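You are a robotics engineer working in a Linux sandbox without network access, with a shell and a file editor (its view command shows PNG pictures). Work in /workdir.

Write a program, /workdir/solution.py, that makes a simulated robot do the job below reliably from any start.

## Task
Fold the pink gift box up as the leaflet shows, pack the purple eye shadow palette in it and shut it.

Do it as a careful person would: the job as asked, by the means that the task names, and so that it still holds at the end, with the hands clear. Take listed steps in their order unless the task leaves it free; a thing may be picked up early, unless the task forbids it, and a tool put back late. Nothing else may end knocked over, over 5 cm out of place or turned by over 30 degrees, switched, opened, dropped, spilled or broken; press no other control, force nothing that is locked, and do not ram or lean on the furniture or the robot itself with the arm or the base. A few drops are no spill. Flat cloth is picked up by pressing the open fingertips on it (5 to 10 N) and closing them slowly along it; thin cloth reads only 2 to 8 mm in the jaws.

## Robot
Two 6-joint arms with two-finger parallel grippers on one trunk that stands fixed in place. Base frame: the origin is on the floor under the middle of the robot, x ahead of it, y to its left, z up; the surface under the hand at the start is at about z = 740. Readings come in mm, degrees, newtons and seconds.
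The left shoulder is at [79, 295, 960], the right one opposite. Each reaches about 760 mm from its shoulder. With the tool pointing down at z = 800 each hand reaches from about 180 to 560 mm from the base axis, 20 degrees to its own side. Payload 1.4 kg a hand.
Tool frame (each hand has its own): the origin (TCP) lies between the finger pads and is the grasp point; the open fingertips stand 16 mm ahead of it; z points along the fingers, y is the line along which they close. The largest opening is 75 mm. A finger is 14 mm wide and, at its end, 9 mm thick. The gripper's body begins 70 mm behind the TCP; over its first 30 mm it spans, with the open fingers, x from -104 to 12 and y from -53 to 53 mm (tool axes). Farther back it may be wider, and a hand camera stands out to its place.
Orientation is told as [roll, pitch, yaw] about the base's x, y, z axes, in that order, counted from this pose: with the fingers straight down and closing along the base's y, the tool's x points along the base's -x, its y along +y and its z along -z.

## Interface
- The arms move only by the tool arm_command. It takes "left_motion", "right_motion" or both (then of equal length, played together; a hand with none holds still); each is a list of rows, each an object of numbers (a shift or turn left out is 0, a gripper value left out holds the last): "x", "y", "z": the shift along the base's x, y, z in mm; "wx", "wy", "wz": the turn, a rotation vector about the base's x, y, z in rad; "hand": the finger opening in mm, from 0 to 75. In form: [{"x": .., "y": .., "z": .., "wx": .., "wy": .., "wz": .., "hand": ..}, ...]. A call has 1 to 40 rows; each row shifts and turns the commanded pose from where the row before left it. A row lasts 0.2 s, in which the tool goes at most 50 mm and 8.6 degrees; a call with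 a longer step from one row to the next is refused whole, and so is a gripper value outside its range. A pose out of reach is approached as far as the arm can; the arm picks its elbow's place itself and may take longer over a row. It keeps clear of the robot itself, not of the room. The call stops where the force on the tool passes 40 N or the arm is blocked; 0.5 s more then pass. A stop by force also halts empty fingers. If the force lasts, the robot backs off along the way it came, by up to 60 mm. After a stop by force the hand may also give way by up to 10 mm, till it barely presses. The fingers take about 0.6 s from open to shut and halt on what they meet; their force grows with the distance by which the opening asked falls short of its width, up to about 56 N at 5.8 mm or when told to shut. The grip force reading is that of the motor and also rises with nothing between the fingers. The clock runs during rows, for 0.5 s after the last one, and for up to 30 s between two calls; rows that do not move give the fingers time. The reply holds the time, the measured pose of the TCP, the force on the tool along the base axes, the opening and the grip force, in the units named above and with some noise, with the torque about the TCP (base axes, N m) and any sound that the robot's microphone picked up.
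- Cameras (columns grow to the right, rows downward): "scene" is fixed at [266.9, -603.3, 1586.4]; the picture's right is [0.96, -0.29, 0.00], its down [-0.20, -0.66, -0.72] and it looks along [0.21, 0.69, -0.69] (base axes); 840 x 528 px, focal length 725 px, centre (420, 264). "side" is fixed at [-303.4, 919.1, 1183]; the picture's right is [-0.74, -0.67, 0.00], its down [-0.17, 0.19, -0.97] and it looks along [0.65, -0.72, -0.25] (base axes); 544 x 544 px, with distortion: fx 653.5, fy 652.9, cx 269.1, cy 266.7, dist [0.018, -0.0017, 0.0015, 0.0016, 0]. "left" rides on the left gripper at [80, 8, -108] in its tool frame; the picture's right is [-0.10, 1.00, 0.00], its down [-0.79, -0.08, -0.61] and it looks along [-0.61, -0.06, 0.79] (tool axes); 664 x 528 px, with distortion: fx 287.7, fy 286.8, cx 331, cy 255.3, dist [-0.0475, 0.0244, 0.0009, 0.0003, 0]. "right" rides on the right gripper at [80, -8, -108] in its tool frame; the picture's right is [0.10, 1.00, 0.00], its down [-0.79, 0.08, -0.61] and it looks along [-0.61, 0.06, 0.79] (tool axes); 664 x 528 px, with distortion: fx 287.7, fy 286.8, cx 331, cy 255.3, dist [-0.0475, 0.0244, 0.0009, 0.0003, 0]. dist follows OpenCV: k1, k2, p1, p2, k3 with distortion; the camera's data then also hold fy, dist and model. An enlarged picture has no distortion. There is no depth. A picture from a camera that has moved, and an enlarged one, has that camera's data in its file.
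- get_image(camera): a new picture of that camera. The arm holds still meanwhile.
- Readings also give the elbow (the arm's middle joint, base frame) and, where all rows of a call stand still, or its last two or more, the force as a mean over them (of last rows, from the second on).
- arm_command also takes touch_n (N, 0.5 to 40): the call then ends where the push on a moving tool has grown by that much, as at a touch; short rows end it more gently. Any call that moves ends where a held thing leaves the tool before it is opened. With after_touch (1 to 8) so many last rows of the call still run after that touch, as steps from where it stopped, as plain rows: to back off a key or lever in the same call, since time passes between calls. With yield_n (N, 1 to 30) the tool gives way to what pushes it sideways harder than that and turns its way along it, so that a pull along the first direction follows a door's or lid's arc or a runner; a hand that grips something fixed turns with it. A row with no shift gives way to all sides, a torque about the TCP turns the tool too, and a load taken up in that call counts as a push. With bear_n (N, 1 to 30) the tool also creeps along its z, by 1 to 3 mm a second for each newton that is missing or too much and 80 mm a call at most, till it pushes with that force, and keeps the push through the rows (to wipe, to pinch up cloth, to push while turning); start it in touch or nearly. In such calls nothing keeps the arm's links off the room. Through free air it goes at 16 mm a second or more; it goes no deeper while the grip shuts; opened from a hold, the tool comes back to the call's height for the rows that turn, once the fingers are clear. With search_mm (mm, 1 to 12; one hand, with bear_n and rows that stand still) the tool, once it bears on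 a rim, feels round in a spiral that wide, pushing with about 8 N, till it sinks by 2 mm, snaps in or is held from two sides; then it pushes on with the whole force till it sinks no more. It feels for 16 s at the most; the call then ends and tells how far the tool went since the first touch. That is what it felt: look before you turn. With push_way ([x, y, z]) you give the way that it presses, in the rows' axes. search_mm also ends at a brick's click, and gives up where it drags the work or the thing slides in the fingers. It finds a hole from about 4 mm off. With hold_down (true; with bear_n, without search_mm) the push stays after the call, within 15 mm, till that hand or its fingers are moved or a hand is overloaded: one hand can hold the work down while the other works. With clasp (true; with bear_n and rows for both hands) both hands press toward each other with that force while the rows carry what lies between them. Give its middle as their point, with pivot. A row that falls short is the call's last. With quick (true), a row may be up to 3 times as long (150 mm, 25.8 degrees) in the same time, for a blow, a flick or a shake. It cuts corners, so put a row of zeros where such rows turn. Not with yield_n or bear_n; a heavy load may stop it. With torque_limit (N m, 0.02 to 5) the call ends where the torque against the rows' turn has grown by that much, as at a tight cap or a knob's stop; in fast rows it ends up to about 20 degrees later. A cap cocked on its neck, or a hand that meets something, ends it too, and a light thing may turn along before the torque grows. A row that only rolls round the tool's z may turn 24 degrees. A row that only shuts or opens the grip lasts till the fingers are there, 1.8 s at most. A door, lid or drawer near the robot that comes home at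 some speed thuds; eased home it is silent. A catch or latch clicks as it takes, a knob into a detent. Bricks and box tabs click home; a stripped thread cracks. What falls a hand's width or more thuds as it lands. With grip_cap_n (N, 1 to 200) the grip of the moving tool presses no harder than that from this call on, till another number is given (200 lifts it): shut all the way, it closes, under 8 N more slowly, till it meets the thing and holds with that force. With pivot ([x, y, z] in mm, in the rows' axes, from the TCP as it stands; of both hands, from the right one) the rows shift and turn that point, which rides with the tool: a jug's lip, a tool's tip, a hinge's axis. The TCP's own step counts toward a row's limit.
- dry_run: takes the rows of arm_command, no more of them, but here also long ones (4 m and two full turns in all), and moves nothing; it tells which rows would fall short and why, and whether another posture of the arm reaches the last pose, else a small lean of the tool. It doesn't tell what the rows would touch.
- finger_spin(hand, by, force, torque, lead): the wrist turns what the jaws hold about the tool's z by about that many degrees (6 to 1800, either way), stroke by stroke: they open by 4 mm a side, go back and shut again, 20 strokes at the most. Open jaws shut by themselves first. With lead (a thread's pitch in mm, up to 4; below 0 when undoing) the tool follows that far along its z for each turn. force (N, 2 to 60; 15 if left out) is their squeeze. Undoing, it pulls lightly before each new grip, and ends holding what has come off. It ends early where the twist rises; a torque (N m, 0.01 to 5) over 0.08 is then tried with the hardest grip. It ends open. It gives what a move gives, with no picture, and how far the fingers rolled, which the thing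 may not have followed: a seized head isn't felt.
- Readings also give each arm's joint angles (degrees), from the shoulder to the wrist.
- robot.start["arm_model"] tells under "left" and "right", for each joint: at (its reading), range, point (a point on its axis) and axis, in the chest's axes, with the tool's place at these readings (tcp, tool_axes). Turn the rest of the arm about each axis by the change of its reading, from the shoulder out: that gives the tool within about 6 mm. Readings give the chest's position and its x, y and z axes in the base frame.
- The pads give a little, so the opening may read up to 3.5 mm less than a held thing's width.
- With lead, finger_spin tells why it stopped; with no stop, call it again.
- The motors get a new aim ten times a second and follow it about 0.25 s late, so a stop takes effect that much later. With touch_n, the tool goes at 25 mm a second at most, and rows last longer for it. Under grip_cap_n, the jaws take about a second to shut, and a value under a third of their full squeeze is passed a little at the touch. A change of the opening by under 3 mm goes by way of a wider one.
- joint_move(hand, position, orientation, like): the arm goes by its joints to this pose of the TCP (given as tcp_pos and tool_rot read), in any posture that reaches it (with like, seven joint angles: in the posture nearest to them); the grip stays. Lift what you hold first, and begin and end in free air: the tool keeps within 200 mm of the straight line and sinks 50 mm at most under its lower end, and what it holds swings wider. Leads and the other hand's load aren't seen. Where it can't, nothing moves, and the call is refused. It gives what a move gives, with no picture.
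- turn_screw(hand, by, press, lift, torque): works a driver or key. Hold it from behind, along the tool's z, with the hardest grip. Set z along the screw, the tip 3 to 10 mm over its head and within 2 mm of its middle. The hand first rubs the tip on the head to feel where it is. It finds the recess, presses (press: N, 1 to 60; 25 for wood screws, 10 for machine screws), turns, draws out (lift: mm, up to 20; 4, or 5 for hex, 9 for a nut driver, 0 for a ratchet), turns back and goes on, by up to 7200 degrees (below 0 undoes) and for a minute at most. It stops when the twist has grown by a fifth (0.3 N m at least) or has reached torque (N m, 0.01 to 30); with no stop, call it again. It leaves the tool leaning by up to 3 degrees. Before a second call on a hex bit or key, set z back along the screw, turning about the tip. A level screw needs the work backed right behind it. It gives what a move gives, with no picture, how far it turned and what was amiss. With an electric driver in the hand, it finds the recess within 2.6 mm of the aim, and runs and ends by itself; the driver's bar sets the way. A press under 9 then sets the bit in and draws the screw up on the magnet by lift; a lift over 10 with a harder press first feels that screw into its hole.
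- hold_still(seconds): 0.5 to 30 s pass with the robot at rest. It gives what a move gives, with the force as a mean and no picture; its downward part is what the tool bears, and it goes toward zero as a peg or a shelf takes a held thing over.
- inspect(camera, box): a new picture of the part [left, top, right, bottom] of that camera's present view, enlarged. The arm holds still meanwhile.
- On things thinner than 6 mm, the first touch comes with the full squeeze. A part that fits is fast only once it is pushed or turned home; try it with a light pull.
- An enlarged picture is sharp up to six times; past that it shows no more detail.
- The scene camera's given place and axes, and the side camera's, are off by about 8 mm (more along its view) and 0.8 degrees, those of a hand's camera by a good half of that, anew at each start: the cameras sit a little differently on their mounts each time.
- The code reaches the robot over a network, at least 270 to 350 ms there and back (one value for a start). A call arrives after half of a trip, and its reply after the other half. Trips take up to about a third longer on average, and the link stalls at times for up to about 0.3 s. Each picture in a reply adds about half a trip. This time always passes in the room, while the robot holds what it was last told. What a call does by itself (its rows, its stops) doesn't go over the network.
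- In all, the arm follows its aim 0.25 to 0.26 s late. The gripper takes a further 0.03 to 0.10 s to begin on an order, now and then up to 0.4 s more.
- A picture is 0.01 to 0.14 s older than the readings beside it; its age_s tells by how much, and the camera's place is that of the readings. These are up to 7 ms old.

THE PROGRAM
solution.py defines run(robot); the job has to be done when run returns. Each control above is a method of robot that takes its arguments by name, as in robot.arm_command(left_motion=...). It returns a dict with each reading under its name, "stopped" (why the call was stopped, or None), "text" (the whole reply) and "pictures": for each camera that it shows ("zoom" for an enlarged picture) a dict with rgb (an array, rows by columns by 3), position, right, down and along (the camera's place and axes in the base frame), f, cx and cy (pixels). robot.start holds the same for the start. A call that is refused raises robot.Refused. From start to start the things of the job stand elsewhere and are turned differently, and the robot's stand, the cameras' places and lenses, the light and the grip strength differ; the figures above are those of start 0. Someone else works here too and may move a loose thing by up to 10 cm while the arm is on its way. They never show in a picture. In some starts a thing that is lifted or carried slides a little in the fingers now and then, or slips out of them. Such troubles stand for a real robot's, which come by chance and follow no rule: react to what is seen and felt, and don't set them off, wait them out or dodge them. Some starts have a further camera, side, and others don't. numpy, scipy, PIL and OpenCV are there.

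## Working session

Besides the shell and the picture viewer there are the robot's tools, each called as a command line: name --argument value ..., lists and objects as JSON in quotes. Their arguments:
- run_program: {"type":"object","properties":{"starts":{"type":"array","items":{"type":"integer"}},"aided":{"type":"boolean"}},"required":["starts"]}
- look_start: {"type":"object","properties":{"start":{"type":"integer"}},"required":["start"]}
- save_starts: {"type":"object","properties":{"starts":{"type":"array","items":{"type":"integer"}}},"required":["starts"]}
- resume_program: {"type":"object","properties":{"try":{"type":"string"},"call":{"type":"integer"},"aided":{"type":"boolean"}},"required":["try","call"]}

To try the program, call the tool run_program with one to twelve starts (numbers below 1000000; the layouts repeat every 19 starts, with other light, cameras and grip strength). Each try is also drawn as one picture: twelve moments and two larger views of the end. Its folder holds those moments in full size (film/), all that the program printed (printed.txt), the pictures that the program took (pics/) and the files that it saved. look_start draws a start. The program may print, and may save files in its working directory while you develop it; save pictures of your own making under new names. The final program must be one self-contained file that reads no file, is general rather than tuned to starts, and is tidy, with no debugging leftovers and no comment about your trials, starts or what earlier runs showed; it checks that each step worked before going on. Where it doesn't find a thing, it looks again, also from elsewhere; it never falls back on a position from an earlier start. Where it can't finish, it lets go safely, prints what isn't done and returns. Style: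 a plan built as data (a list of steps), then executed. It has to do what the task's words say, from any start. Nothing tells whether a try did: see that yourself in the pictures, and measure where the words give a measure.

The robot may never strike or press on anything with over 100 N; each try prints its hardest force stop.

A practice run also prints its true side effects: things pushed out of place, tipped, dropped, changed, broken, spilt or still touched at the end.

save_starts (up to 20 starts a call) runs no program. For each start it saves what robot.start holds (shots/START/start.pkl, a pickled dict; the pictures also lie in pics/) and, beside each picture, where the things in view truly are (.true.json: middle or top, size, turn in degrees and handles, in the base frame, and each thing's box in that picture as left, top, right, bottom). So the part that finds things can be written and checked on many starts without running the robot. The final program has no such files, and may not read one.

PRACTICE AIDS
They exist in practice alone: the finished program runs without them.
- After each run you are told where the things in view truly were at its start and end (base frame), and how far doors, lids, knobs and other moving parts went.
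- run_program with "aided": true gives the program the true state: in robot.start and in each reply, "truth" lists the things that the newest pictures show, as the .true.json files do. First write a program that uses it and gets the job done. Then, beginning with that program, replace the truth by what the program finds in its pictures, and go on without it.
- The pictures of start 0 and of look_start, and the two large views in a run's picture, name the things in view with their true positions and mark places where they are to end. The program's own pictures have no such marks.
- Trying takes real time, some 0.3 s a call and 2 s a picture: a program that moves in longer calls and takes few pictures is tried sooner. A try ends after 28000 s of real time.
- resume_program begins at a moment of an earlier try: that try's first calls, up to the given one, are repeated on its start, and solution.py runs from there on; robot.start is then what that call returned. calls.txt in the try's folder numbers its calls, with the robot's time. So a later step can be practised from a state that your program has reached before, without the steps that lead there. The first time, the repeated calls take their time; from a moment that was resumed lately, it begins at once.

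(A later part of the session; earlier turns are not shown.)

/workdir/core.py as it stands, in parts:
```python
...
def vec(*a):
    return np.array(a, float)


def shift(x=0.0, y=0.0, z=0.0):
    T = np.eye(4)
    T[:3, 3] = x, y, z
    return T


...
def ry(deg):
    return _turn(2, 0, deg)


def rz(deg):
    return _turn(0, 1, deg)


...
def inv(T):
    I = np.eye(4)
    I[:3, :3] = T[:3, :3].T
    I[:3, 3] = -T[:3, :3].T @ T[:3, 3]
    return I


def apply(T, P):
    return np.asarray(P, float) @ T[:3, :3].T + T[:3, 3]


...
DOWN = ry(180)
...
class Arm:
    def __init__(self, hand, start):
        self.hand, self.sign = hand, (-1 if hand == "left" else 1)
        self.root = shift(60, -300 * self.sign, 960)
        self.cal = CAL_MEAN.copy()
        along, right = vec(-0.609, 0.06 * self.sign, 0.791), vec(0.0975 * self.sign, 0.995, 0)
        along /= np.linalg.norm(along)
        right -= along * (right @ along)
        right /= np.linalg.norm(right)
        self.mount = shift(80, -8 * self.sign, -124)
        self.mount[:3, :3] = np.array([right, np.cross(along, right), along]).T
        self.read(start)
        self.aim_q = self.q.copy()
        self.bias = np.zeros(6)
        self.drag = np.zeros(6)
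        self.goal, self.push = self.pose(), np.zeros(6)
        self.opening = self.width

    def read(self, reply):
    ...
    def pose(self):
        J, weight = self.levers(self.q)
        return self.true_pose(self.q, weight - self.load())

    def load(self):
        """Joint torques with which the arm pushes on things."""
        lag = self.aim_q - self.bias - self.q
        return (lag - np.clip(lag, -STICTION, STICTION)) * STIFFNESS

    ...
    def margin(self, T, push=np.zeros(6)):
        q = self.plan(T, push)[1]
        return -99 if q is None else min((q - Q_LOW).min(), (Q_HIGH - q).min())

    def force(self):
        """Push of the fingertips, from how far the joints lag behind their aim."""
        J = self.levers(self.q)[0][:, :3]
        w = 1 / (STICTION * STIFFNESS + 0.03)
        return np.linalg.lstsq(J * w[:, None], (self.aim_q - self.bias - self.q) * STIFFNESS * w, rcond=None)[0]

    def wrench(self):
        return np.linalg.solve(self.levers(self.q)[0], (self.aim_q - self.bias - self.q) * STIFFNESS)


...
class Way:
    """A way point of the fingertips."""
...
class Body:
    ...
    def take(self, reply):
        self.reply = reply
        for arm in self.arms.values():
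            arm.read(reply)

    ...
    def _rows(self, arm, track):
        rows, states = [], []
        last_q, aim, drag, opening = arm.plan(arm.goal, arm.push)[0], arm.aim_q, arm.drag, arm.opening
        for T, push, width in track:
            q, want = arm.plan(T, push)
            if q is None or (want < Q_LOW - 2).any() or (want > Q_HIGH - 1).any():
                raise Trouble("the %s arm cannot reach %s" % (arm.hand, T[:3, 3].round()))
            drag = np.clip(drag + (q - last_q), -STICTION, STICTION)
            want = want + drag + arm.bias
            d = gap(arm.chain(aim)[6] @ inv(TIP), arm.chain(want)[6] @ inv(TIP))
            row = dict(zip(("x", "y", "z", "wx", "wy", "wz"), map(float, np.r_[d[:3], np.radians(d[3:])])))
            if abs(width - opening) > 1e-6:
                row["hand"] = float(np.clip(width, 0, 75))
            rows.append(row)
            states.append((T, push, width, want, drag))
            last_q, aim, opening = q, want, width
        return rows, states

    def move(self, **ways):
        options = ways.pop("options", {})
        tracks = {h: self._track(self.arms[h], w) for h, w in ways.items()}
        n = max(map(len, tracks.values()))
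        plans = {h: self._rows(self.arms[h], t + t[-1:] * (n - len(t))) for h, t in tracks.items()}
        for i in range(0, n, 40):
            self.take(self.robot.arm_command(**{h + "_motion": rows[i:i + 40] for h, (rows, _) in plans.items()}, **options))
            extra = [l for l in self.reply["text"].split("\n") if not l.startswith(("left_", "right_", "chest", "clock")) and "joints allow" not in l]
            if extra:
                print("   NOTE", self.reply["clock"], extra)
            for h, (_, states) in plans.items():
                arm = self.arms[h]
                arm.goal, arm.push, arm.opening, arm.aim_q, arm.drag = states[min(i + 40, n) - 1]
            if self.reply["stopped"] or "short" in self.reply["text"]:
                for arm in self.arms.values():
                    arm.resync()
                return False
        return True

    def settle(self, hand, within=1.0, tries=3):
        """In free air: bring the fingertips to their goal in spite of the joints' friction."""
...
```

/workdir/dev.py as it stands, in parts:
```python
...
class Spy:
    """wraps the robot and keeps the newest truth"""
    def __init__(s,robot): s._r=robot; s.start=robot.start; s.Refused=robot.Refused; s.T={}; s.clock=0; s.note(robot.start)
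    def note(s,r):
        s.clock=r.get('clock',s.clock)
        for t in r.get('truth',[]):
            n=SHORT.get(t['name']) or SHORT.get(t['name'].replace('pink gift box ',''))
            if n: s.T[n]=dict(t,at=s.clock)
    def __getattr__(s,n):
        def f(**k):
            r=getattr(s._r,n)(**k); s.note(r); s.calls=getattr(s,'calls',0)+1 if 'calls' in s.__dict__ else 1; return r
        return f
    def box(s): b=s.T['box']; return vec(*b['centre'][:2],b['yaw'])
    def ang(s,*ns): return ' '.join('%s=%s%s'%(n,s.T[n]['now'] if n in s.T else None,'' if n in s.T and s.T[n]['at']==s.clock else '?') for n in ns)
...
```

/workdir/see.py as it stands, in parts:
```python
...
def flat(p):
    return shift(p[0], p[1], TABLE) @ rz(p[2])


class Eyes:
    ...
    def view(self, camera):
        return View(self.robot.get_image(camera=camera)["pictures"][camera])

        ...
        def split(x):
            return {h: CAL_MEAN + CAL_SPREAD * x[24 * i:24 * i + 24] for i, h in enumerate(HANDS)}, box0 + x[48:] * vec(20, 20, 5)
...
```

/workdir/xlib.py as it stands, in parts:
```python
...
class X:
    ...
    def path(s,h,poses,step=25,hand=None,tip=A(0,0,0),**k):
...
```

resume_program --try "008_start7" --call 35 --aided true

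```text
start 7: the program ran to its end; ended at 162 s after 42 calls; force stops 0; side effects: none; picture: runs/014_start7/film.png
truly, at the start (base frame, mm): pink gift box middle [373.0, 186.0, 741.0], turned -96.0 degrees; purple eye shadow palette middle [352.0, -36.0, 749.0], turned 166.0 degrees; pink gift box inside top [374.0, 186.0, 743.0], turned -96.0 degrees; pink gift box right front ear middle [283.0, 97.0, 741.0], turned to -0.0 degrees (shut 90.0, open 0.0); pink gift box right side middle [363.0, 88.0, 741.0], turned to -0.0 degrees (shut 90.0, open 0.0); pink gift box left front ear middle [303.0, 292.0, 741.0], turned to -0.0 degrees (shut 90.0, open 0.0); pink gift box front wall middle [295.0, 194.0, 741.0], turned to -0.0 degrees (shut 90.0, open 0.0); pink gift box wall top middle [270.0, 197.0, 741.0], turned to -0.0 degrees (shut 90.0, open 0.0); pink gift box left side middle [383.0, 284.0, 741.0], turned to -0.0 degrees (shut 90.0, open 0.0); pink gift box inner wall middle [246.0, 199.0, 741.0], turned to 0.0 degrees (shut 90.0, open 0.0); pink gift box right back ear middle [440.0, 81.0, 741.0], turned to 0.0 degrees (shut 90.0, open 0.0); pink gift box left back ear middle [460.0, 275.0, 741.0], turned to 0.0 degrees (shut 90.0, open 0.0); pink gift box back wall middle [451.0, 178.0, 741.0], turned to -0.0 degrees (shut 90.0, open 0.0); pink gift box right lid wing middle [517.0, 83.0, 741.0], turned to 0.0 degrees (shut 90.0, open 0.0); pink gift box left lid wing middle [535.0, 257.0, 741.0], turned to 0.0 degrees (shut 90.0, open 0.0); folded lilac t-shirt middle [369.0, -284.0, 769.0], turned -89.0 degrees
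truly, at the end (base frame, mm): pink gift box middle [380.0, 205.0, 741.0], turned -97.0 degrees; purple eye shadow palette middle [352.0, -36.0, 749.0], turned 166.0 degrees; pink gift box inside top [382.0, 205.0, 743.0], turned -97.0 degrees; pink gift box right side middle [369.0, 112.0, 755.0], turned to 36.9 degrees (shut 90.0, open 0.0); pink gift box right back ear middle [446.0, 103.0, 754.0], turned to 0.4 degrees (shut 90.0, open 0.0); pink gift box right front ear middle [289.0, 122.0, 755.0], turned to 0.5 degrees (shut 90.0, open 0.0); pink gift box front wall middle [303.0, 214.0, 742.0], turned to 0.5 degrees (shut 90.0, open 0.0); pink gift box back wall middle [458.0, 196.0, 741.0], turned to -0.0 degrees (shut 90.0, open 0.0); pink gift box wall top middle [278.0, 217.0, 742.0], turned to -0.0 degrees (shut 90.0, open 0.0); pink gift box right lid wing middle [523.0, 100.0, 742.0], turned to 0.1 degrees (shut 90.0, open 0.0); pink gift box inner wall middle [254.0, 220.0, 742.0], turned to -0.0 degrees (shut 90.0, open 0.0); pink gift box left side middle [390.0, 289.0, 761.0], turned to 67.0 degrees (shut 90.0, open 0.0); pink gift box lid middle [530.0, 187.0, 742.0], turned to 0.0 degrees (shut 90.0, open 0.0); pink gift box left back ear middle [467.0, 280.0, 761.0], turned to 0.1 degrees (shut 90.0, open 0.0); pink gift box left front ear middle [311.0, 299.0, 761.0], turned to -0.4 degrees (shut 90.0, open 0.0); folded lilac t-shirt middle [369.0, -284.0, 769.0], turned -89.0 degrees
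truly, parts that move: pink gift box right front ear turns from 90 (shut) to 0 (open) degrees: -0 at the start, -0 to 0.6 on the way, 0.5 at the end; pink gift box right side turns from 90 (shut) to 0 (open) degrees: -0 at the start, -0 to 79.8 on the way, 36.9 at the end; pink gift box left front ear turns from 90 (shut) to 0 (open) degrees: -0 at the start, -0.4 to -0 on the way, -0.4 at the end; pink gift box front wall turns from 90 (shut) to 0 (open) degrees: -0 at the start, -0 to 0.9 on the way, 0.5 at the end; pink gift box wall top turns from 90 (shut) to 0 (open) degrees: -0 at the start, -0 to -0 on the way, -0 at the end; pink gift box left side turns from 90 (shut) to 0 (open) degrees: -0 at the start, -0 to 130.5 on the way, 67 at the end; pink gift box inner wall turns from 90 (shut) to 0 (open) degrees: 0 at the start, 0 to 0 on the way, -0 at the end; pink gift box right back ear turns from 90 (shut) to 0 (open) degrees: 0 at the start, 0 to 0.5 on the way, 0.4 at the end
down [14.8  1.1 -1.1] tilt -1.9 F [  2.2  -1.7 -28.4] M -549 w 74.7 g 0 sideL=0.1 [373. 186. -96.]
shut [12.7  1.2 -1.1] tilt -2.1 F [  1.6  -1.6 -27.4] M -635 w 62.5 g 18 sideL=0.3 [373. 189. -96.]
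roll32 [10.9  1.9 19. ] tilt 33.8 F [ -0.8  -1.5 -21.4] M -1087 w 46.9 g 10 sideL=50.3 [373. 189. -96.]
free [17.3 -0.4 40.1] tilt -0.1 F [0.2 0.  0.2] M 130 w 74.9 g 0 sideL=21.0 [374. 188. -96.]
pre [21.   0.3 14.6] tilt -25.1 F [-0.7 -0.2 -3. ] M 796 w 54.4 g 0 sideL=21.0 [374. 188. -96.]
pinch [ 4.6 -1.6 23.6] tilt -26.7 F [-2.1 -0.3 -8.9] M -711 w 4.7 g 24 sideL=48.3 [372. 170. -95.]
turn80 [-9.7 -0.6 30.9] tilt -13.6 F [  0.5  -0.8 -12.8] M -231 w 1.5 g 52 sideL=75.6 [372. 170. -95.]
  free [ 4.4 -1.3 12.6] tilt -27.9 F [ 0.3  0.2 -0.8] M -408 w 29.7 g 0 sideL=36.6 [372. 169. -95.]
turn100 [-15.3  -2.6  24.4] tilt 7.0 F [  2.6  -0.7 -10.9] M -207 w 1.6 g 51 sideL=96.9 [374. 174. -95.]
  free [ 1.2 -2.7 20.1] tilt -7.4 F [-0.3 -0.  -4.2] M -23 w 29.5 g 0 sideL=48.5 [373. 172. -95.]
turn115 [-18.9  -6.9  25.1] tilt 22.5 F [  3.9  -0.6 -11. ] M -349 w 1.6 g 51 sideL=112.4 [375. 176. -96.]
  free [-3.9  0.2 20.4] tilt 7.7 F [ 0.6 -0.3 -3.4] M 33 w 29.5 g 0 sideL=57.5 [373. 170. -95.]
turn130 [-10.9  -6.9  21.8] tilt 40.5 F [ 1.8  0.4 -7.4] M -904 w 1.8 g 51 sideL=130.5 [379. 192. -96.]
  free [-3.2  0.4 16. ] tilt 23.6 F [-0.   0.  -1.5] M 140 w 29.5 g 0 sideL=75.1 [377. 175. -95.]
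back75 [ 4.3 -0.3 14.8] tilt -14.9 F [-0.3 -0.2 -3.3] M 38 w 1.9 g 51 sideL=75.3 [376. 187. -96.]
  free [-0.8 -0.5 15.5] tilt -0.1 F [ 0.1 -0.2 -1.6] M -42 w 30.0 g 0 sideL=71.4 [377. 186. -96.]
down [13.6 -2.3  0.1] tilt -2.0 F [  3.4   1.1 -24. ] M -991 w 72.5 g 0 sideR=0.4 [376. 184. -95.]
shut [12.8 -2.1 -0.2] tilt -2.1 F [  2.4   1.5 -21.4] M -898 w 65.1 g 12 sideR=0.4 [376. 182. -95.]
roll32 [ 4.9  0.1 20.1] tilt 32.7 F [  0.1   1.1 -17.3] M -757 w 52.9 g 8 sideR=55.1 [376. 182. -95.]
free [15.2 -0.1 40.8] tilt -0.1 F [ 0.2 -0.1 -1. ] M 139 w 74.8 g 0 sideR=24.8 [379. 196. -96.]
pre [20.7 -0.1 16.2] tilt -25.0 F [-0.4 -0.1 -3.5] M 721 w 55.5 g 0 sideR=24.8 [379. 196. -96.]
pinch [ 9.9  3.7 21.2] tilt -24.8 F [-1.2 -0.1 -6.5] M -1890 w 7.7 g 10 sideR=42.9 [379. 197. -96.]
turn107 [-4.   2.  30.1] tilt 17.2 F [  2.6   1.1 -10.1] M -825 w 8.2 g 15 sideR=79.8 [379. 197. -96.]
  free [ 0.4 -2.6 14.4] tilt 0.2 F [-0.1  0.2 -0.6] M 456 w 30.5 g 0 sideR=36.9 [380. 205. -97.]
sideL=67.0 sideR=36.9
```

```bash
cd /workdir
python3 - <<'E'
s=open('core.py').read()
s=s.replace('''            if abs(width - opening) > 1e-6:
                row["hand"] = float(np.clip(width, 0, 75))
            rows.append(row)
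            states.append((T, push, width, want, drag))
            last_q, aim, opening = q, want, width''','''            if abs(width - opening) >= 3 or (width in (0, 75) and width != opening):
                row["hand"] = opening = float(np.clip(width, 0, 75))
            rows.append(row)
            states.append((T, push, opening, want, drag))
            last_q, aim = q, want''')
open('core.py','w').write(s)
E
cat > solution.py <<'E'
import sys; sys.path.insert(0,'/workdir')
from dev import *
sind=lambda a:np.sin(np.radians(a)); cosd=lambda a:np.cos(np.radians(a))
def run(robot):
  robot=Spy(robot); body=Body(robot); eyes=Eyes(body); load('/workdir/runs/008_start7/cal.pkl',body,eyes); eyes.view('scene')
  L,R=body.arms['left'],body.arms['right']; off=eyes.box-robot.box()
  for name,turn,cap,P,hold in (('sideL',180,20,24,0),('sideR',0,20,24,15)):
    hinge=lambda:flat(robot.box()+off)@rz(turn)@shift(76.5,0,1.5-3.5)   # x outward along the flap
    H=hinge()
    G=max((rz(90)@DOWN,rz(-90)@DOWN),key=lambda G:L.margin(H@G))
    def show(tag):
        T=inv(hinge())@L.pose(); W=L.wrench(); print(tag,T[:3,3],'tilt %.1f'%np.degrees(np.arcsin(T[0,2])),'F',H[:3,:3].T@L.force(),'M %.0f'%(H[:3,1]@W[3:]),'w %.1f g %.0f'%(L.width,body.reply['left_grasp_force']),robot.ang(name),robot.box())
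    dn=lambda p,x=0:H[:3,:3]@vec(x,0,-p)
    at=lambda x,z=1.5:apply(H,[x,0,z])
    def span(a,t,w,z=1.5): return H@shift(a,0,z)@ry(-t)@shift(8+w/2)@G
    def hook(a,phi,s):
        E=vec(43*cosd(phi)+1.5*sind(phi)-a,43*sind(phi)-1.5*cosd(phi)-1.5); D=np.linalg.norm(E)
        return np.degrees(np.arctan2(E[1],E[0])-np.arcsin(s/D)),np.sqrt(D*D-s*s)-8
    a=-30
    body.move(left=[Way(span(a,-3,72,60),speed=150,opening=72),Way(span(a,-3,72,8))]); body.settle('left')
    body.move(left=[Way(span(a,-3,72,1),speed=30),Way(span(a,-3,72,1),dn(P),at=at(a+18))])
    body.move(left=[Way(span(a,-3,65),dn(P),opening=0,speed=300,at=at(a+18))]*3,options=dict(grip_cap_n=cap)); show('shut')
    H=hinge(); a=35-L.width
    body.move(left=[Way(span(a,*hook(a,phi,0)),dn(P),at=at(a+2),speed=50) for phi in(3,15,30,42,52)]); show('lift')
    t,w=hook(a,52,0)
    body.move(left=[Way(span(a,t,w,4),speed=100),Way(span(a,t,w,10),opening=75,speed=300),Way(span(-37,0,75,30))],options=dict(grip_cap_n=200)); show('free')
    H=hinge(); a=-38; phi0=robot.T[name]['now']; s=43*sind(phi0)-3
    body.move(left=[Way(span(a,0,75,1),speed=40),Way(span(a,0,75,1),dn(P),at=at(a+2))]); show('down')
    for phis in ((phi0+5,40,55,70,85,100,110,120,130,138),):
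        body.move(left=[Way(span(a,*hook(a,phi,s)),dn(P),at=at(a+2+max(0,phi-100)/3),opening=hook(a,phi,s)[1]-2,speed=50) for phi in phis]); show('roll%d'%phis[-1])
    eyes.view('left')
    r=43-s; t0,w0=hook(a,138,s)
    tipB=lambda phi:vec(r*cosd(phi)+1.5*sind(phi),r*sind(phi)-1.5*cosd(phi))
    def press(phi,t,w,p,x): b=tipB(phi); return Way(H@shift(b[0],0,b[1])@ry(-t)@shift(-w/2)@G,dn(p,x),at=at(*b),opening=w,speed=50)
    body.move(left=[press(145,35,w0,26,-4),press(155,22,w0+6,27,-3),press(165,10,w0+12,27,-1)]); show('press165')
    body.move(left=[press(175,3,w0+12,29,0)]); show('press175')
    if hold: body.take(robot.hold_still(seconds=hold)); show('held')
    body.move(left=[press(170,3,w0+12,15,0),press(150,3,60,8,-2),press(120,0,70,3,-3),press(90,0,75,0,0),Way(H@shift(-15,0,30)@G),Way(H@shift(-15,0,80)@G)]); show('free'); eyes.view('scene')
  body.take(robot.hold_still(seconds=10)); print(robot.ang('sideL','sideR'))
E
```

```text
(no output)
```

resume_program --try "008_start7" --call 35 --aided true

```text
start 7: the program ran to its end; ended at 172 s after 33 calls; force stops 0; side effects: none; picture: runs/015_start7/film.png
truly, at the start (base frame, mm): pink gift box middle [373.0, 186.0, 741.0], turned -96.0 degrees; purple eye shadow palette middle [352.0, -36.0, 749.0], turned 166.0 degrees; pink gift box inside top [374.0, 186.0, 743.0], turned -96.0 degrees; pink gift box right front ear middle [283.0, 97.0, 741.0], turned to -0.0 degrees (shut 90.0, open 0.0); pink gift box right side middle [363.0, 88.0, 741.0], turned to -0.0 degrees (shut 90.0, open 0.0); pink gift box left front ear middle [303.0, 292.0, 741.0], turned to -0.0 degrees (shut 90.0, open 0.0); pink gift box front wall middle [295.0, 194.0, 741.0], turned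 to -0.0 degrees (shut 90.0, open 0.0); pink gift box wall top middle [270.0, 197.0, 741.0], turned to -0.0 degrees (shut 90.0, open 0.0); pink gift box left side middle [383.0, 284.0, 741.0], turned to -0.0 degrees (shut 90.0, open 0.0); pink gift box inner wall middle [246.0, 199.0, 741.0], turned to 0.0 degrees (shut 90.0, open 0.0); pink gift box right back ear middle [440.0, 81.0, 741.0], turned to 0.0 degrees (shut 90.0, open 0.0); pink gift box left back ear middle [460.0, 275.0, 741.0], turned to 0.0 degrees (shut 90.0, open 0.0); pink gift box back wall middle [451.0, 178.0, 741.0], turned to -0.0 degrees (shut 90.0, open 0.0); pink gift box right lid wing middle [517.0, 83.0, 741.0], turned to 0.0 degrees (shut 90.0, open 0.0); pink gift box left lid wing middle [535.0, 257.0, 741.0], turned to 0.0 degrees (shut 90.0, open 0.0); folded lilac t-shirt middle [369.0, -284.0, 769.0], turned -89.0 degrees
truly, at the end (base frame, mm): pink gift box middle [378.0, 198.0, 742.0], turned -97.0 degrees; purple eye shadow palette middle [352.0, -36.0, 749.0], turned 166.0 degrees; pink gift box inside top [380.0, 198.0, 743.0], turned -97.0 degrees; pink gift box right side middle [368.0, 117.0, 762.0], turned to 75.0 degrees (shut 90.0, open 0.0); pink gift box right back ear middle [445.0, 107.0, 762.0], turned to -0.9 degrees (shut 90.0, open 0.0); pink gift box right front ear middle [288.0, 126.0, 762.0], turned to -0.8 degrees (shut 90.0, open 0.0); pink gift box back wall middle [456.0, 189.0, 742.0], turned to 0.1 degrees (shut 90.0, open 0.0); pink gift box front wall middle [300.0, 207.0, 742.0], turned to 0.2 degrees (shut 90.0, open 0.0); pink gift box right lid wing middle [520.0, 93.0, 742.0], turned to 0.0 degrees (shut 90.0, open 0.0); pink gift box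 wall top middle [275.0, 210.0, 742.0], turned to -0.2 degrees (shut 90.0, open 0.0); pink gift box inner wall middle [251.0, 213.0, 742.0], turned to -0.1 degrees (shut 90.0, open 0.0); folded lilac t-shirt middle [369.0, -284.0, 769.0], turned -89.0 degrees; pink gift box lid middle [528.0, 181.0, 742.0], turned to -0.1 degrees (shut 90.0, open 0.0); pink gift box left side middle [388.0, 283.0, 761.0], turned to 64.4 degrees (shut 90.0, open 0.0); folded lilac t-shirt middle [386.0, -279.0, 749.0], turned -91.0 degrees; pink gift box left back ear middle [465.0, 275.0, 761.0], turned to -0.8 degrees (shut 90.0, open 0.0)
truly, parts that move: pink gift box right front ear turns from 90 (shut) to 0 (open) degrees: -0 at the start, -8.7 to 0.4 on the way, -0.8 at the end; pink gift box right side turns from 90 (shut) to 0 (open) degrees: -0 at the start, -0 to 138.2 on the way, 75 at the end; pink gift box left front ear turns from 90 (shut) to 0 (open) degrees: -0 at the start, -10.5 to 0.2 on the way, -0.6 at the end; pink gift box front wall turns from 90 (shut) to 0 (open) degrees: -0 at the start, -0 to 0.8 on the way, 0.2 at the end; pink gift box wall top turns from 90 (shut) to 0 (open) degrees: -0 at the start, -0.3 to -0 on the way, -0.2 at the end; pink gift box left side turns from 90 (shut) to 0 (open) degrees: -0 at the start, -0 to 139 on the way, 64.4 at the end; pink gift box inner wall turns from 90 (shut) to 0 (open) degrees: 0 at the start, -0.2 to 0 on the way, -0.1 at the end; pink gift box right back ear turns from 90 (shut) to 0 (open) degrees: 0 at the start, -8.7 to 0.7 on the way, -0.9 at the end
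shut [10.3  0.8 -0.6] tilt -2.1 F [  1.4  -1.5 -25.1] M -479 w 61.4 g 17 sideL=0.5 [373. 189. -96.]
lift [10.9  1.2 17.3] tilt 31.8 F [ -0.5  -1.3 -20. ] M -604 w 44.3 g 10 sideL=44.5 [373. 189. -96.]
free [ 7.2  2.2 28.4] tilt -0.1 F [0.3 0.  1.8] M 214 w 74.8 g 0 sideL=17.7 [374. 189. -96.]
down [7.1 0.  0.7] tilt -0.0 F [  3.9  -1.5 -26.5] M -1051 w 74.8 g 0 sideL=17.7 [374. 189. -96.]
roll138 [-21.9   2.1  16.6] tilt 56.2 F [ -4.   -1.4 -22.7] M -569 w 15.9 g 0 sideL=139.0 [374. 190. -96.]
press165 [-11.9  -0.4   5.1] tilt 14.2 F [ -7.2  -1.  -23.9] M -120 w 29.1 g 0 sideL=98.7 [373. 179. -96.]
press175 [-11.9  -0.4   2.7] tilt 8.1 F [ -5.8  -1.3 -28.2] M 112 w 29.0 g 0 sideL=93.4 [373. 179. -96.]
free [33.4 -4.  80.1] tilt -0.1 F [-0.  -0.   0.6] M -157 w 74.9 g 0 sideL=76.5 [372. 142. -93.]
shut [11.5 -1.6  0. ] tilt -2.2 F [  2.8   1.5 -23.7] M -1661 w 62.3 g 15 sideR=0.3 [372. 140. -93.]
lift [ 5.4  0.8 13. ] tilt 29.8 F [ -0.4   0.8 -16.8] M -720 w 34.1 g 0 sideR=12.3 [372. 140. -93.]
free [ 5.8  0.3 31.4] tilt -0.2 F [ 0.2 -0.2 -1. ] M 448 w 75.2 g 0 sideR=12.3 [372. 138. -93.]
down [ 5.3 -0.8  0.6] tilt -0.5 F [  5.4   1.1 -23.8] M -2232 w 75.3 g 1 sideR=12.3 [372. 138. -93.]
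roll138 [-21.8   1.   16.3] tilt 63.2 F [ -5.8   1.4 -22.1] M -409 w 17.5 g 0 sideR=138.2 [373. 138. -93.]
press165 [-5.6  2.8  4.4] tilt 11.3 F [ -4.2   1.5 -23.6] M -320 w 31.6 g 0 sideR=89.8 [378. 170. -94.]
press175 [-6.4  0.6  0.4] tilt 4.8 F [ -2.7   1.8 -26.2] M 52 w 31.7 g 0 sideR=84.1 [378. 170. -94.]
held [-6.1  1.2  0.8] tilt 4.6 F [ -2.5   1.8 -26.7] M -112 w 31.7 g 0 sideR=83.9 [378. 171. -94.]
free [45.5  4.3 78.6] tilt 0.0 F [-0.1 -0.   1.5] M -148 w 74.7 g 0 sideR=75.0 [378. 198. -97.]
sideL=64.4 sideR=75.0
```

```bash
cd /workdir
python3 - <<'E'
s=open('dev.py').read()
s=s.replace('''            r=getattr(s._r,n)(**k); s.note(r); s.calls=getattr(s,'calls',0)+1 if 'calls' in s.__dict__ else 1; return r''','''            s.snap(); r=getattr(s._r,n)(**k); s.note(r); s.calls+=1; return r''')
s=s.replace("s.T={}; s.clock=0;","s.T={}; s.clock=0; s.calls=0; s.states={}; s.things=None;")
s=s.replace("    def box(s):",'''    def snap(s):
        if s.things:
            body,eyes=s.things
            s.states[s.calls]=pickle.dumps(({h:body.arms[h].__dict__ for h in HANDS},{k:v for k,v in eyes.__dict__.items() if k not in('body','robot')},s.T))
    def box(s):''')
s+='''
sind=lambda a:np.sin(np.radians(a)); cosd=lambda a:np.cos(np.radians(a))
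def session(f):
    def run(robot):
        robot=Spy(robot); body=Body(robot); eyes=Eyes(body)
        if robot.start['clock']>0:
            name,call=open('/workdir/resume.txt').read().split(); robot.calls=int(call)
            if name.startswith('008'): load('/workdir/runs/008_start7/cal.pkl',body,eyes)
            else:
                robot.states={k:v for k,v in pickle.load(open('/workdir/runs/%s/states.pkl'%name,'rb')).items() if k<=robot.calls}
                a,e,T=pickle.loads(robot.states[robot.calls]); eyes.__dict__.update(e); robot.T={**T,**robot.T}
                for h in HANDS: body.arms[h].__dict__.update(a[h])
        robot.things=body,eyes
        try: f(robot,body,eyes)
        finally: robot.snap(); pickle.dump(robot.states,open('states.pkl','wb'))
    return run
'''
open('dev.py','w').write(s)
E
echo "008_start7 35" > resume.txt
cat > solution.py <<'E'
import sys; sys.path.insert(0,'/workdir')
from dev import *
@session
def run(robot,body,eyes):
  eyes.view('scene'); L,R=body.arms['left'],body.arms['right']; off=eyes.box-robot.box()
  Bx=lambda:flat(robot.box()+off)@shift(z=-3.5); B=Bx(); G=max((rz(90)@DOWN,rz(-90)@DOWN),key=lambda G:L.margin(B@G))
  gf=lambda:body.reply['left_grasp_force']
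  # finger-card friction: close with both fingertips pressed on the base
  body.move(left=[Way(B@shift(0,0,50)@G,opening=70,speed=150)])
  for P in (0,12,28):
    body.move(left=[Way(B@shift(0,0,12)@G,opening=70,speed=100)]+([Way(B@shift(0,0,3)@G,speed=30),Way(B@shift(0,0,3)@G,(0,0,-P))] if P else []))
    out=[]
    for w in (60,50,40):
        body.move(left=[Way(L.goal,L.push,opening=w,speed=300)]); out.append((L.width,gf()))
    print('P',P,L.force(),out,robot.box())
  # card-table friction
  B=Bx(); body.move(left=[Way(B@shift(0,0,3)@G,(0,0,-10))])
  for d in (20,40,60,20,-20,-40):
    body.move(left=[Way(B@shift(0,0,3)@shift(d)@G,(0,0,-10),speed=30)]); print('drag',d,(inv(B)@L.pose())[:3,3],B[:3,:3].T@L.force(),robot.box())
  body.move(left=[Way(L.pose(),(0,0,-5)),Way(shift(z=30)@L.pose())])
  for name,turn,cap,P in (('sideL',180,20,24),('sideR',0,20,24)):
    hinge=lambda:Bx()@rz(turn)@shift(76.5,0,1.5)
    H=hinge()
    G=max((rz(90)@DOWN,rz(-90)@DOWN),key=lambda G:L.margin(H@G))
    def show(tag):
        T=inv(hinge())@L.pose(); W=L.wrench(); print(robot.calls,tag,T[:3,3],'tilt %.1f'%np.degrees(np.arcsin(T[0,2])),'F',H[:3,:3].T@L.force(),'M %.0f'%(H[:3,1]@W[3:]),'w %.1f g %.0f'%(L.width,gf()),robot.ang(name),robot.box())
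    dn=lambda p,x=0:H[:3,:3]@vec(x,0,-p)
    at=lambda x,z=1.5:apply(H,[x,0,z])
    def span(a,t,w,z=1.5): return H@shift(a,0,z)@ry(-t)@shift(8+w/2)@G
    def hook(a,phi,s):
        def sol(r,s):
            E=vec(r*cosd(phi)+1.5*sind(phi)-a,r*sind(phi)-1.5*cosd(phi)-1.5); D=np.linalg.norm(E)
            return np.degrees(np.arctan2(E[1],E[0])-np.arcsin(s/D)),np.sqrt(D*D-s*s)-8
        t,w=sol(43,s)
        return (t,w) if phi<90+t else sol(43-s,0)
    def leave():
        T=L.pose(); body.move(left=[Way(T,speed=100),Way(shift(z=4)@T,opening=75,speed=300)],options=dict(grip_cap_n=200))
    a=-30
    body.move(left=[Way(span(a,-3,72,70),speed=150,opening=72),Way(span(a,-3,72,8))]); body.settle('left')
    body.move(left=[Way(span(a,-3,72,1),speed=30),Way(span(a,-3,72,1),dn(P),at=at(a+22))])
    body.move(left=[Way(span(a,-3,65),dn(P),opening=0,speed=300,at=at(a+22))]*3,options=dict(grip_cap_n=cap)); show('shut')
    H=hinge(); a=35-L.width
    body.move(left=[Way(span(a,*hook(a,phi,0)),dn(P),at=at(a+2),speed=50) for phi in(3,15,30,42,52)]); show('lift')
    leave(); body.move(left=[Way(span(-37,0,75,20))]); show('free')
    for top,s in ((125,None),(172,9)):
        H=hinge(); phi0=robot.T[name]['now']; s=s or min(12,43*sind(phi0)-3); a=-20
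        while hook(a,phi0,s)[1]<71: a-=0.5
        t0=hook(a,phi0,s)[0]
        body.move(left=[Way(span(a,t0,75,15),speed=60),Way(span(a,t0,75,1),speed=40),Way(span(a,t0,75,1),dn(P),at=at(a+2))]); show('down a=%.0f'%a)
        def way(phi):
            t,w=hook(a,phi,s); f=np.clip((phi-90)/80,0,1)*0.75
            return Way(span(a,t,w),dn(P+6*f),at=at(a+2+f*(43-s)*cosd(phi)-f*a),opening=w-1.5,speed=50)
        up=list(np.arange(phi0,top,12))+[top]
        for part in ([up] if top<130 else [up[:3],up[3:5],up[5:7],up[7:]]):
            if part: body.move(left=[way(p) for p in part]); show('roll%d'%part[-1])
        if top>130 and not turn: body.take(robot.hold_still(seconds=15)); show('held')
        back=np.arange(top-15,0.575*(top-13)-10,-15)
        body.move(left=[way(p) for p in back]); t,w=hook(a,back[-1],s)
        body.move(left=[Way(span(a,t,w),opening=75,speed=100),Way(span(a,t,75,25))]); show('free')
    body.move(left=[Way(shift(z=40)@L.goal)]); eyes.view('scene'); show('free')
  print(robot.ang('sideL','sideR'))
E
```

```text
(no output)
```

resume_program --try "008_start7" --call 35 --aided true

```text
start 7: the program ran to its end; ended at 232 s after 67 calls; force stops 3, the hardest at 40 N; side effects: none; picture: runs/016_start7/film.png
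truly, at the start (base frame, mm): pink gift box middle [373.0, 186.0, 741.0], turned -96.0 degrees; purple eye shadow palette middle [352.0, -36.0, 749.0], turned 166.0 degrees; pink gift box inside top [374.0, 186.0, 743.0], turned -96.0 degrees; pink gift box right front ear middle [283.0, 97.0, 741.0], turned to -0.0 degrees (shut 90.0, open 0.0); pink gift box right side middle [363.0, 88.0, 741.0], turned to -0.0 degrees (shut 90.0, open 0.0); pink gift box left front ear middle [303.0, 292.0, 741.0], turned to -0.0 degrees (shut 90.0, open 0.0); pink gift box front wall middle [295.0, 194.0, 741.0], turned to -0.0 degrees (shut 90.0, open 0.0); pink gift box wall top middle [270.0, 197.0, 741.0], turned to -0.0 degrees (shut 90.0, open 0.0); pink gift box left side middle [383.0, 284.0, 741.0], turned to -0.0 degrees (shut 90.0, open 0.0); pink gift box inner wall middle [246.0, 199.0, 741.0], turned to 0.0 degrees (shut 90.0, open 0.0); pink gift box right back ear middle [440.0, 81.0, 741.0], turned to 0.0 degrees (shut 90.0, open 0.0); pink gift box left back ear middle [460.0, 275.0, 741.0], turned to 0.0 degrees (shut 90.0, open 0.0); pink gift box back wall middle [451.0, 178.0, 741.0], turned to -0.0 degrees (shut 90.0, open 0.0); pink gift box right lid wing middle [517.0, 83.0, 741.0], turned to 0.0 degrees (shut 90.0, open 0.0); pink gift box left lid wing middle [535.0, 257.0, 741.0], turned to 0.0 degrees (shut 90.0, open 0.0); folded lilac t-shirt middle [369.0, -284.0, 769.0], turned -89.0 degrees
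truly, at the end (base frame, mm): pink gift box middle [386.0, 135.0, 741.0], turned -91.0 degrees; purple eye shadow palette middle [352.0, -36.0, 749.0], turned 166.0 degrees; pink gift box inside top [388.0, 135.0, 743.0], turned -91.0 degrees; pink gift box right side middle [385.0, 41.0, 754.0], turned to 34.5 degrees (shut 90.0, open 0.0); pink gift box right front ear middle [305.0, 42.0, 754.0], turned to 0.7 degrees (shut 90.0, open 0.0); pink gift box right back ear middle [463.0, 41.0, 754.0], turned to 0.6 degrees (shut 90.0, open 0.0); pink gift box front wall middle [308.0, 136.0, 742.0], turned to 0.4 degrees (shut 90.0, open 0.0); pink gift box back wall middle [464.0, 135.0, 742.0], turned to 0.0 degrees (shut 90.0, open 0.0); pink gift box wall top middle [283.0, 136.0, 742.0], turned to 0.0 degrees (shut 90.0, open 0.0); pink gift box inner wall middle [258.0, 136.0, 742.0], turned to 0.0 degrees (shut 90.0, open 0.0); pink gift box right lid wing middle [539.0, 46.0, 742.0], turned to 1.0 degrees (shut 90.0, open 0.0); pink gift box left side middle [387.0, 230.0, 753.0], turned to 31.8 degrees (shut 90.0, open 0.0); pink gift box lid middle [537.0, 134.0, 742.0], turned to 0.1 degrees (shut 90.0, open 0.0); pink gift box left front ear middle [307.0, 231.0, 753.0], turned to 0.2 degrees (shut 90.0, open 0.0); pink gift box left back ear middle [465.0, 229.0, 753.0], turned to 0.5 degrees (shut 90.0, open 0.0); folded lilac t-shirt middle [369.0, -284.0, 769.0], turned -89.0 degrees
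truly, parts that move: pink gift box right front ear turns from 90 (shut) to 0 (open) degrees: -0 at the start, -0 to 0.8 on the way, 0.7 at the end; pink gift box right side turns from 90 (shut) to 0 (open) degrees: -0 at the start, -0 to 54.1 on the way, 34.5 at the end; pink gift box left front ear turns from 90 (shut) to 0 (open) degrees: -0 at the start, -0 to 0.2 on the way, 0.2 at the end; pink gift box front wall turns from 90 (shut) to 0 (open) degrees: -0 at the start, -0 to 0.7 on the way, 0.4 at the end; pink gift box wall top turns from 90 (shut) to 0 (open) degrees: -0 at the start, -0 to -0 on the way, 0 at the end; pink gift box left side turns from 90 (shut) to 0 (open) degrees: -0 at the start, -0 to 65.1 on the way, 31.8 at the end; pink gift box inner wall turns from 90 (shut) to 0 (open) degrees: 0 at the start, 0 to 0 on the way, 0 at the end; pink gift box right back ear turns from 90 (shut) to 0 (open) degrees: 0 at the start, 0 to 0.6 on the way, 0.6 at the end
 58.8 g 19 sideR=1.2 [385. 155. -92.]
   NOTE 171.6 ['stops so far: 2, the hardest at 40 N']
86 lift [21.1  7.4 19.1] tilt 38.7 F [  1.2  -0.9 -25.6] M 1559 w 38.2 g 10 sideR=45.1 [385. 155. -92.]
   NOTE 172.9 ['stops so far: 2, the hardest at 40 N', 'stopped in row 2 (left hand): the held thing left the tool; the commanded pose is now the measured one']
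   NOTE 175.9 ['stops so far: 2, the hardest at 40 N']
88 free [ 0.5  2.  12.8] tilt -2.5 F [ 0.3 -0.6  3.7] M -913 w 0.0 g 39 sideR=11.5 [384. 150. -91.]
   NOTE 179.5 ['stops so far: 2, the hardest at 40 N']
89 down a=-37 [4.2 1.  0.7] tilt -0.9 F [  5.5   1.1 -23.7] M -2305 w 0.0 g 40 sideR=4.5 [384. 149. -91.]
   NOTE 182.0 ['stops so far: 3, the hardest at 40 N', 'stopped in row 8 (left hand): the force on the tool passed its limit at 40 N (the readings are from after the stop); the commanded pose is now the measured one']
90 roll125 [-31.5   1.4  10. ] tilt 8.4 F [0. 0. 0.] M 0 w 61.4 g 0 sideR=10.9 [384. 144. -91.]
   NOTE 187.4 ['stops so far: 3, the hardest at 40 N']
   NOTE 190.9 ['stops so far: 3, the hardest at 40 N']
92 free [-12.4  -1.   41.4] tilt 28.8 F [-1.5 -1.   2.2] M 1217 w 75.0 g 0 sideR=10.9 [385. 134. -90.]
   NOTE 195.8 ['stops so far: 3, the hardest at 40 N']
93 down a=-37 [ 9.8 -1.6 -1.2] tilt -1.9 F [  5.1   1.3 -23. ] M -621 w 74.9 g 0 sideR=10.9 [385. 134. -90.]
   NOTE 198.2 ['stops so far: 3, the hardest at 40 N']
94 roll34 [5.  1.8 6.7] tilt 10.3 F [  3.2   1.2 -18.9] M -1051 w 67.8 g 8 sideR=32.4 [385. 133. -90.]
   NOTE 200.0 ['stops so far: 3, the hardest at 40 N']
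95 roll58 [ 2.5  3.1 14.2] tilt 23.1 F [  0.9   1.  -17.7] M -1204 w 61.1 g 1 sideR=54.1 [385. 133. -90.]
   NOTE 202.2 ['stops so far: 3, the hardest at 40 N']
96 roll82 [-3.   3.6 19.3] tilt 36.8 F [ -0.6   0.5 -20. ] M -136 w 48.3 g 0 sideR=34.6 [385. 133. -90.]
   NOTE 206.2 ['stops so far: 3, the hardest at 40 N']
97 roll172 [-25.6   2.6   5.9] tilt 54.3 F [ -4.1   0.8 -27. ] M 801 w 0.0 g 39 sideR=34.6 [386. 132. -90.]
98 held [-25.6   2.7   5.9] tilt 54.2 F [ -4.1   0.9 -27. ] M 767 w 0.0 g 39 sideR=34.5 [386. 132. -90.]
   NOTE 225.9 ['stops so far: 3, the hardest at 40 N']
   NOTE 229.4 ['stops so far: 3, the hardest at 40 N']
100 free [ 4.2  3.5 44.5] tilt 34.7 F [-1.7 -1.   1.3] M 897 w 75.2 g 0 sideR=34.5 [386. 135. -91.]
   NOTE 231.1 ['stops so far: 3, the hardest at 40 N']
102 free [ 3.8  0.2 84.8] tilt 34.6 F [-2.1 -0.8  2. ] M 1306 w 75.2 g 0 sideR=34.5 [386. 135. -91.]
sideL=31.8 sideR=34.5
```

```bash
cd /workdir && grep -v "NOTE.*N'\]" runs/016_start7/printed.txt | head -32 | cut -c1-260; grep -v "NOTE.*N'\]" runs/016_start7/printed.txt | sed -n 1,40p | grep -c .
```

```text
P 0 [-0.3 -0.4 -0.8] [(60.1, 0.0), (49.9, 0.1), (40.0, 0.0)] [373. 186. -96.]
P 12 [  0.3  -0.8 -14. ] [(60.4, 2.5), (51.0, 3.3), (40.6, 3.3)] [373. 186. -96.]
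   NOTE 81.3 ['stops so far: 1, the hardest at 40 N', 'stopped in row 1 (left hand): the force on the tool passed its limit at 40 N (the readings are from after the stop); the commanded pose is now the measured one']
P 28 [-0.4 -0.1  0.8] [(60.2, 0.1), (50.3, 0.6), (40.4, 0.1)] [372. 181. -96.]
drag 20 [-3.5  2.3  4.5] [  4.1  -0.4 -10.9] [372. 181. -96.]
drag 40 [7.6 2.6 5.4] [  5.4  -0.7 -11.4] [371. 171. -96.]
drag 60 [26.3  3.6  5.7] [  5.6  -0.9 -12.6] [370. 153. -95.]
drag 20 [23.6  5.3  3.3] [-0.4  0.3 -8.9] [370. 153. -95.]
drag -20 [4.9 9.4 5.6] [-3.8  0.6 -9.5] [375. 170. -96.]
drag -40 [-14.6  12.5   5.5] [-4.   0.3 -9.8] [378. 187. -97.]
63 shut [10.7  0.6 -1.2] tilt -2.1 F [  0.9  -1.5 -25.2] M -513 w 60.7 g 14 sideL=0.1 [379. 191. -97.]
64 lift [-0.1  1.6 11.4] tilt 29.1 F [  0.6  -1.5 -18.7] M -761 w 34.6 g 0 sideL=11.1 [380. 192. -97.]
66 free [14.  -2.5 13.3] tilt 0.4 F [-0.1  0.6  5.5] M 276 w 74.3 g 0 sideL=11.1 [379. 186. -96.]
67 down a=-37 [10.  -1.8  0.5] tilt 0.6 F [  3.6  -1.5 -25.7] M -1039 w 74.4 g 0 sideL=11.1 [379. 186. -96.]
68 roll125 [-22.    0.   21.6] tilt 61.4 F [ -2.2  -1.2 -25.6] M 1327 w 24.5 g 0 sideL=11.1 [380. 187. -96.]
70 free [ 4.9 -2.6 42.9] tilt 29.9 F [-0.9  1.   1.5] M 602 w 75.1 g 0 sideL=11.1 [380. 187. -96.]
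71 down a=-37 [ 9.1 -0.9 -1.1] tilt -1.9 F [  4.   -1.5 -26.3] M -716 w 74.5 g 0 sideL=11.1 [380. 187. -96.]
72 roll35 [ 4.  -0.7  6.3] tilt 9.8 F [  2.5  -1.5 -19.6] M -1108 w 67.8 g 6 sideL=29.6 [380. 188. -96.]
73 roll59 [ 0.1  0.3 13.3] tilt 22.8 F [  0.9  -1.4 -19.5] M -1174 w 61.5 g 2 sideL=52.0 [380. 188. -96.]
74 roll83 [ 2.6  0.9 18.3] tilt 35.9 F [ -1.3  -1.2 -19.8] M -852 w 48.9 g 0 sideL=65.1 [381. 182. -96.]
solution.py:33: RuntimeWarning: invalid value encountered in arcsin
  return np.degrees(np.arctan2(E[1],E[0])-np.arcsin(s/D)),np.sqrt(D*D-s*s)-8
solution.py:33: RuntimeWarning: invalid value encountered in sqrt
  return np.degrees(np.arctan2(E[1],E[0])-np.arcsin(s/D)),np.sqrt(D*D-s*s)-8
   NOTE 147.2 ['stops so far: 1, the hardest at 40 N', 'stopped in row 4 (left hand): the held thing left the tool; the commanded pose is now the measured one']
75 roll172 [20.4  5.8 28.5] tilt 46.6 F [0. 0. 0.] M 0 w 39.8 g 0 sideL=33.0 [381. 168. -95.]
   NOTE 150.7 ['stops so far: 2, the hardest at 40 N', 'stopped in row 13 (left hand): the force on the tool passed its limit at 40 N (the readings are from after the stop); the commanded pose is now the measured one']
77 free [25.7 -1.8 29. ] tilt 30.8 F [-1.8  0.4 11.1] M 148 w 74.9 g 0 sideL=32.0 [385. 155. -92.]
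79 free [21.2 -5.8 67.8] tilt 30.0 F [-1.2  1.  12. ] M -575 w 74.9 g 0 sideL=32.0 [385. 155. -92.]
85 shut [15.9  3.1 -2.1] tilt -1.3 F [  2.4   0.9 -22.5] M -514 w 58.8 g 19 sideR=1.2 [385. 155. -92.]
86 lift [21.1  7.4 19.1] tilt 38.7 F [  1.2  -0.9 -25.6] M 1559 w 38.2 g 10 sideR=45.1 [385. 155. -92.]
   NOTE 172.9 ['stops so far: 2, the hardest at 40 N', 'stopped in row 2 (left hand): the held thing left the tool; the commanded pose is now the measured one']
40
```

```bash
cd /workdir
python3 - <<'E'
s=open('core.py').read()
s=s.replace('''and "joints allow" not in l]''','''and "joints allow" not in l and "stops so far" not in l]''')
s=s.replace('''        self.goal, self.push = self.pose(), np.zeros(6)

    def chain''','''        self.goal, self.push, self.opening = self.pose(), np.zeros(6), self.width + 0.01

    def chain''')
open('core.py','w').write(s)
E
cat > solution.py <<'E'
import sys; sys.path.insert(0,'/workdir')
from dev import *
@session
def run(robot,body,eyes):
  eyes.view('scene'); L,R=body.arms['left'],body.arms['right']; off=eyes.box-robot.box()
  Bx=lambda:flat(robot.box()+off)@shift(z=-3.5); gf=lambda:body.reply['left_grasp_force']
  for name,turn,cap,P in (('sideL',180,20,23),('sideR',0,20,23)):
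    hinge=lambda:Bx()@rz(turn)@shift(76.5,0,1.5)
    H=hinge()
    G=max((rz(90)@DOWN,rz(-90)@DOWN),key=lambda G:L.margin(H@G))
    def show(tag):
        T=inv(hinge())@L.pose(); W=L.wrench(); print(robot.calls,tag,T[:3,3],'tilt %.1f'%np.degrees(np.arcsin(T[0,2])),'F',H[:3,:3].T@L.force(),'M %.0f'%(H[:3,1]@W[3:]),'w %.1f g %.0f'%(L.width,gf()),robot.ang(name),robot.box())
    dn=lambda p,x=0:H[:3,:3]@vec(x,0,-p)
    at=lambda x,z=1.5:apply(H,[x,0,z])
    def span(a,t,w,z=1.5): return H@shift(a,0,z)@ry(-t)@shift(8+w/2)@G
    def hook(a,phi,s):
        E=vec(43*cosd(phi)+1.5*sind(phi)-a,43*sind(phi)-1.5*cosd(phi)-1.5); D=np.linalg.norm(E)
        return np.degrees(np.arctan2(E[1],E[0])-np.arcsin(s/D)),np.sqrt(D*D-s*s)-8
    def grab(a,w):
        body.move(left=[Way(span(a,-3,w,20),speed=100,opening=w),Way(span(a,-3,w,1),speed=30),Way(span(a,-3,w,1),dn(P),at=at(a+22))])
        body.move(left=[Way(span(a,-3,35-a),dn(P),opening=0,speed=300,at=at(a+22))]*3,options=dict(grip_cap_n=cap)); show('shut')
    body.move(left=[Way(span(-30,-3,72,70),speed=150,opening=72)]); grab(-30,72)
    H=hinge(); a=35-L.width
    body.move(left=[Way(span(a,*hook(a,phi,0)),dn(P),at=at(a+2),speed=50) for phi in(3,15,28,38)]); show('lift')
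    T=L.pose(); body.move(left=[Way(L.goal,L.push,opening=75,speed=300),Way(T,speed=100),Way(span(-32,0,75,20))]); show('free')
    H=hinge(); phi0=robot.T[name]['now']; s=43*sind(phi0)-1; grab(-32,75); H=hinge(); a0=35-L.width
    ways=[]
    for phi in (25,35,45,55,65,75,85,95,105):
        a=a0+(-14-a0)*np.clip((phi-20)/60,0,1); t,w=hook(a,phi,s+(phi-20)*0.22)
        ways.append(Way(span(a,t,w),dn(P-max(0,phi-60)/3),at=at(a+2),opening=max(w-3,0),speed=50))
    body.move(left=ways,options=dict(grip_cap_n=200)); show('roll')
    pin=lambda phi,r=16:H@ry(90-phi)@shift(z=r)@G
    body.move(left=[Way(pin(115),dn(5),opening=0)]); show('pinch')
    for phi,hold in (((120,0),(120,25),(145,0)) if turn else ((100,5),(100,30))):
        body.move(left=[Way(pin(phi),dn(5),opening=0)]); show('turn')
        if hold: body.take(robot.hold_still(seconds=hold)); show('held')
        back=0.575*(phi-13)+10
        body.move(left=[Way(pin(back),dn(1)),Way(pin(back),opening=50,speed=100)]); show('  free')
        if hold: body.take(robot.hold_still(seconds=10)); show('  free')
        if phi<140 and hold<30: body.move(left=[Way(pin(back),opening=0,speed=100)])
    body.move(left=[Way(shift(z=50)@L.goal)]); eyes.view('scene'); show('free')
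  print(robot.ang('sideL','sideR'))
E
```

```text
(no output)
```

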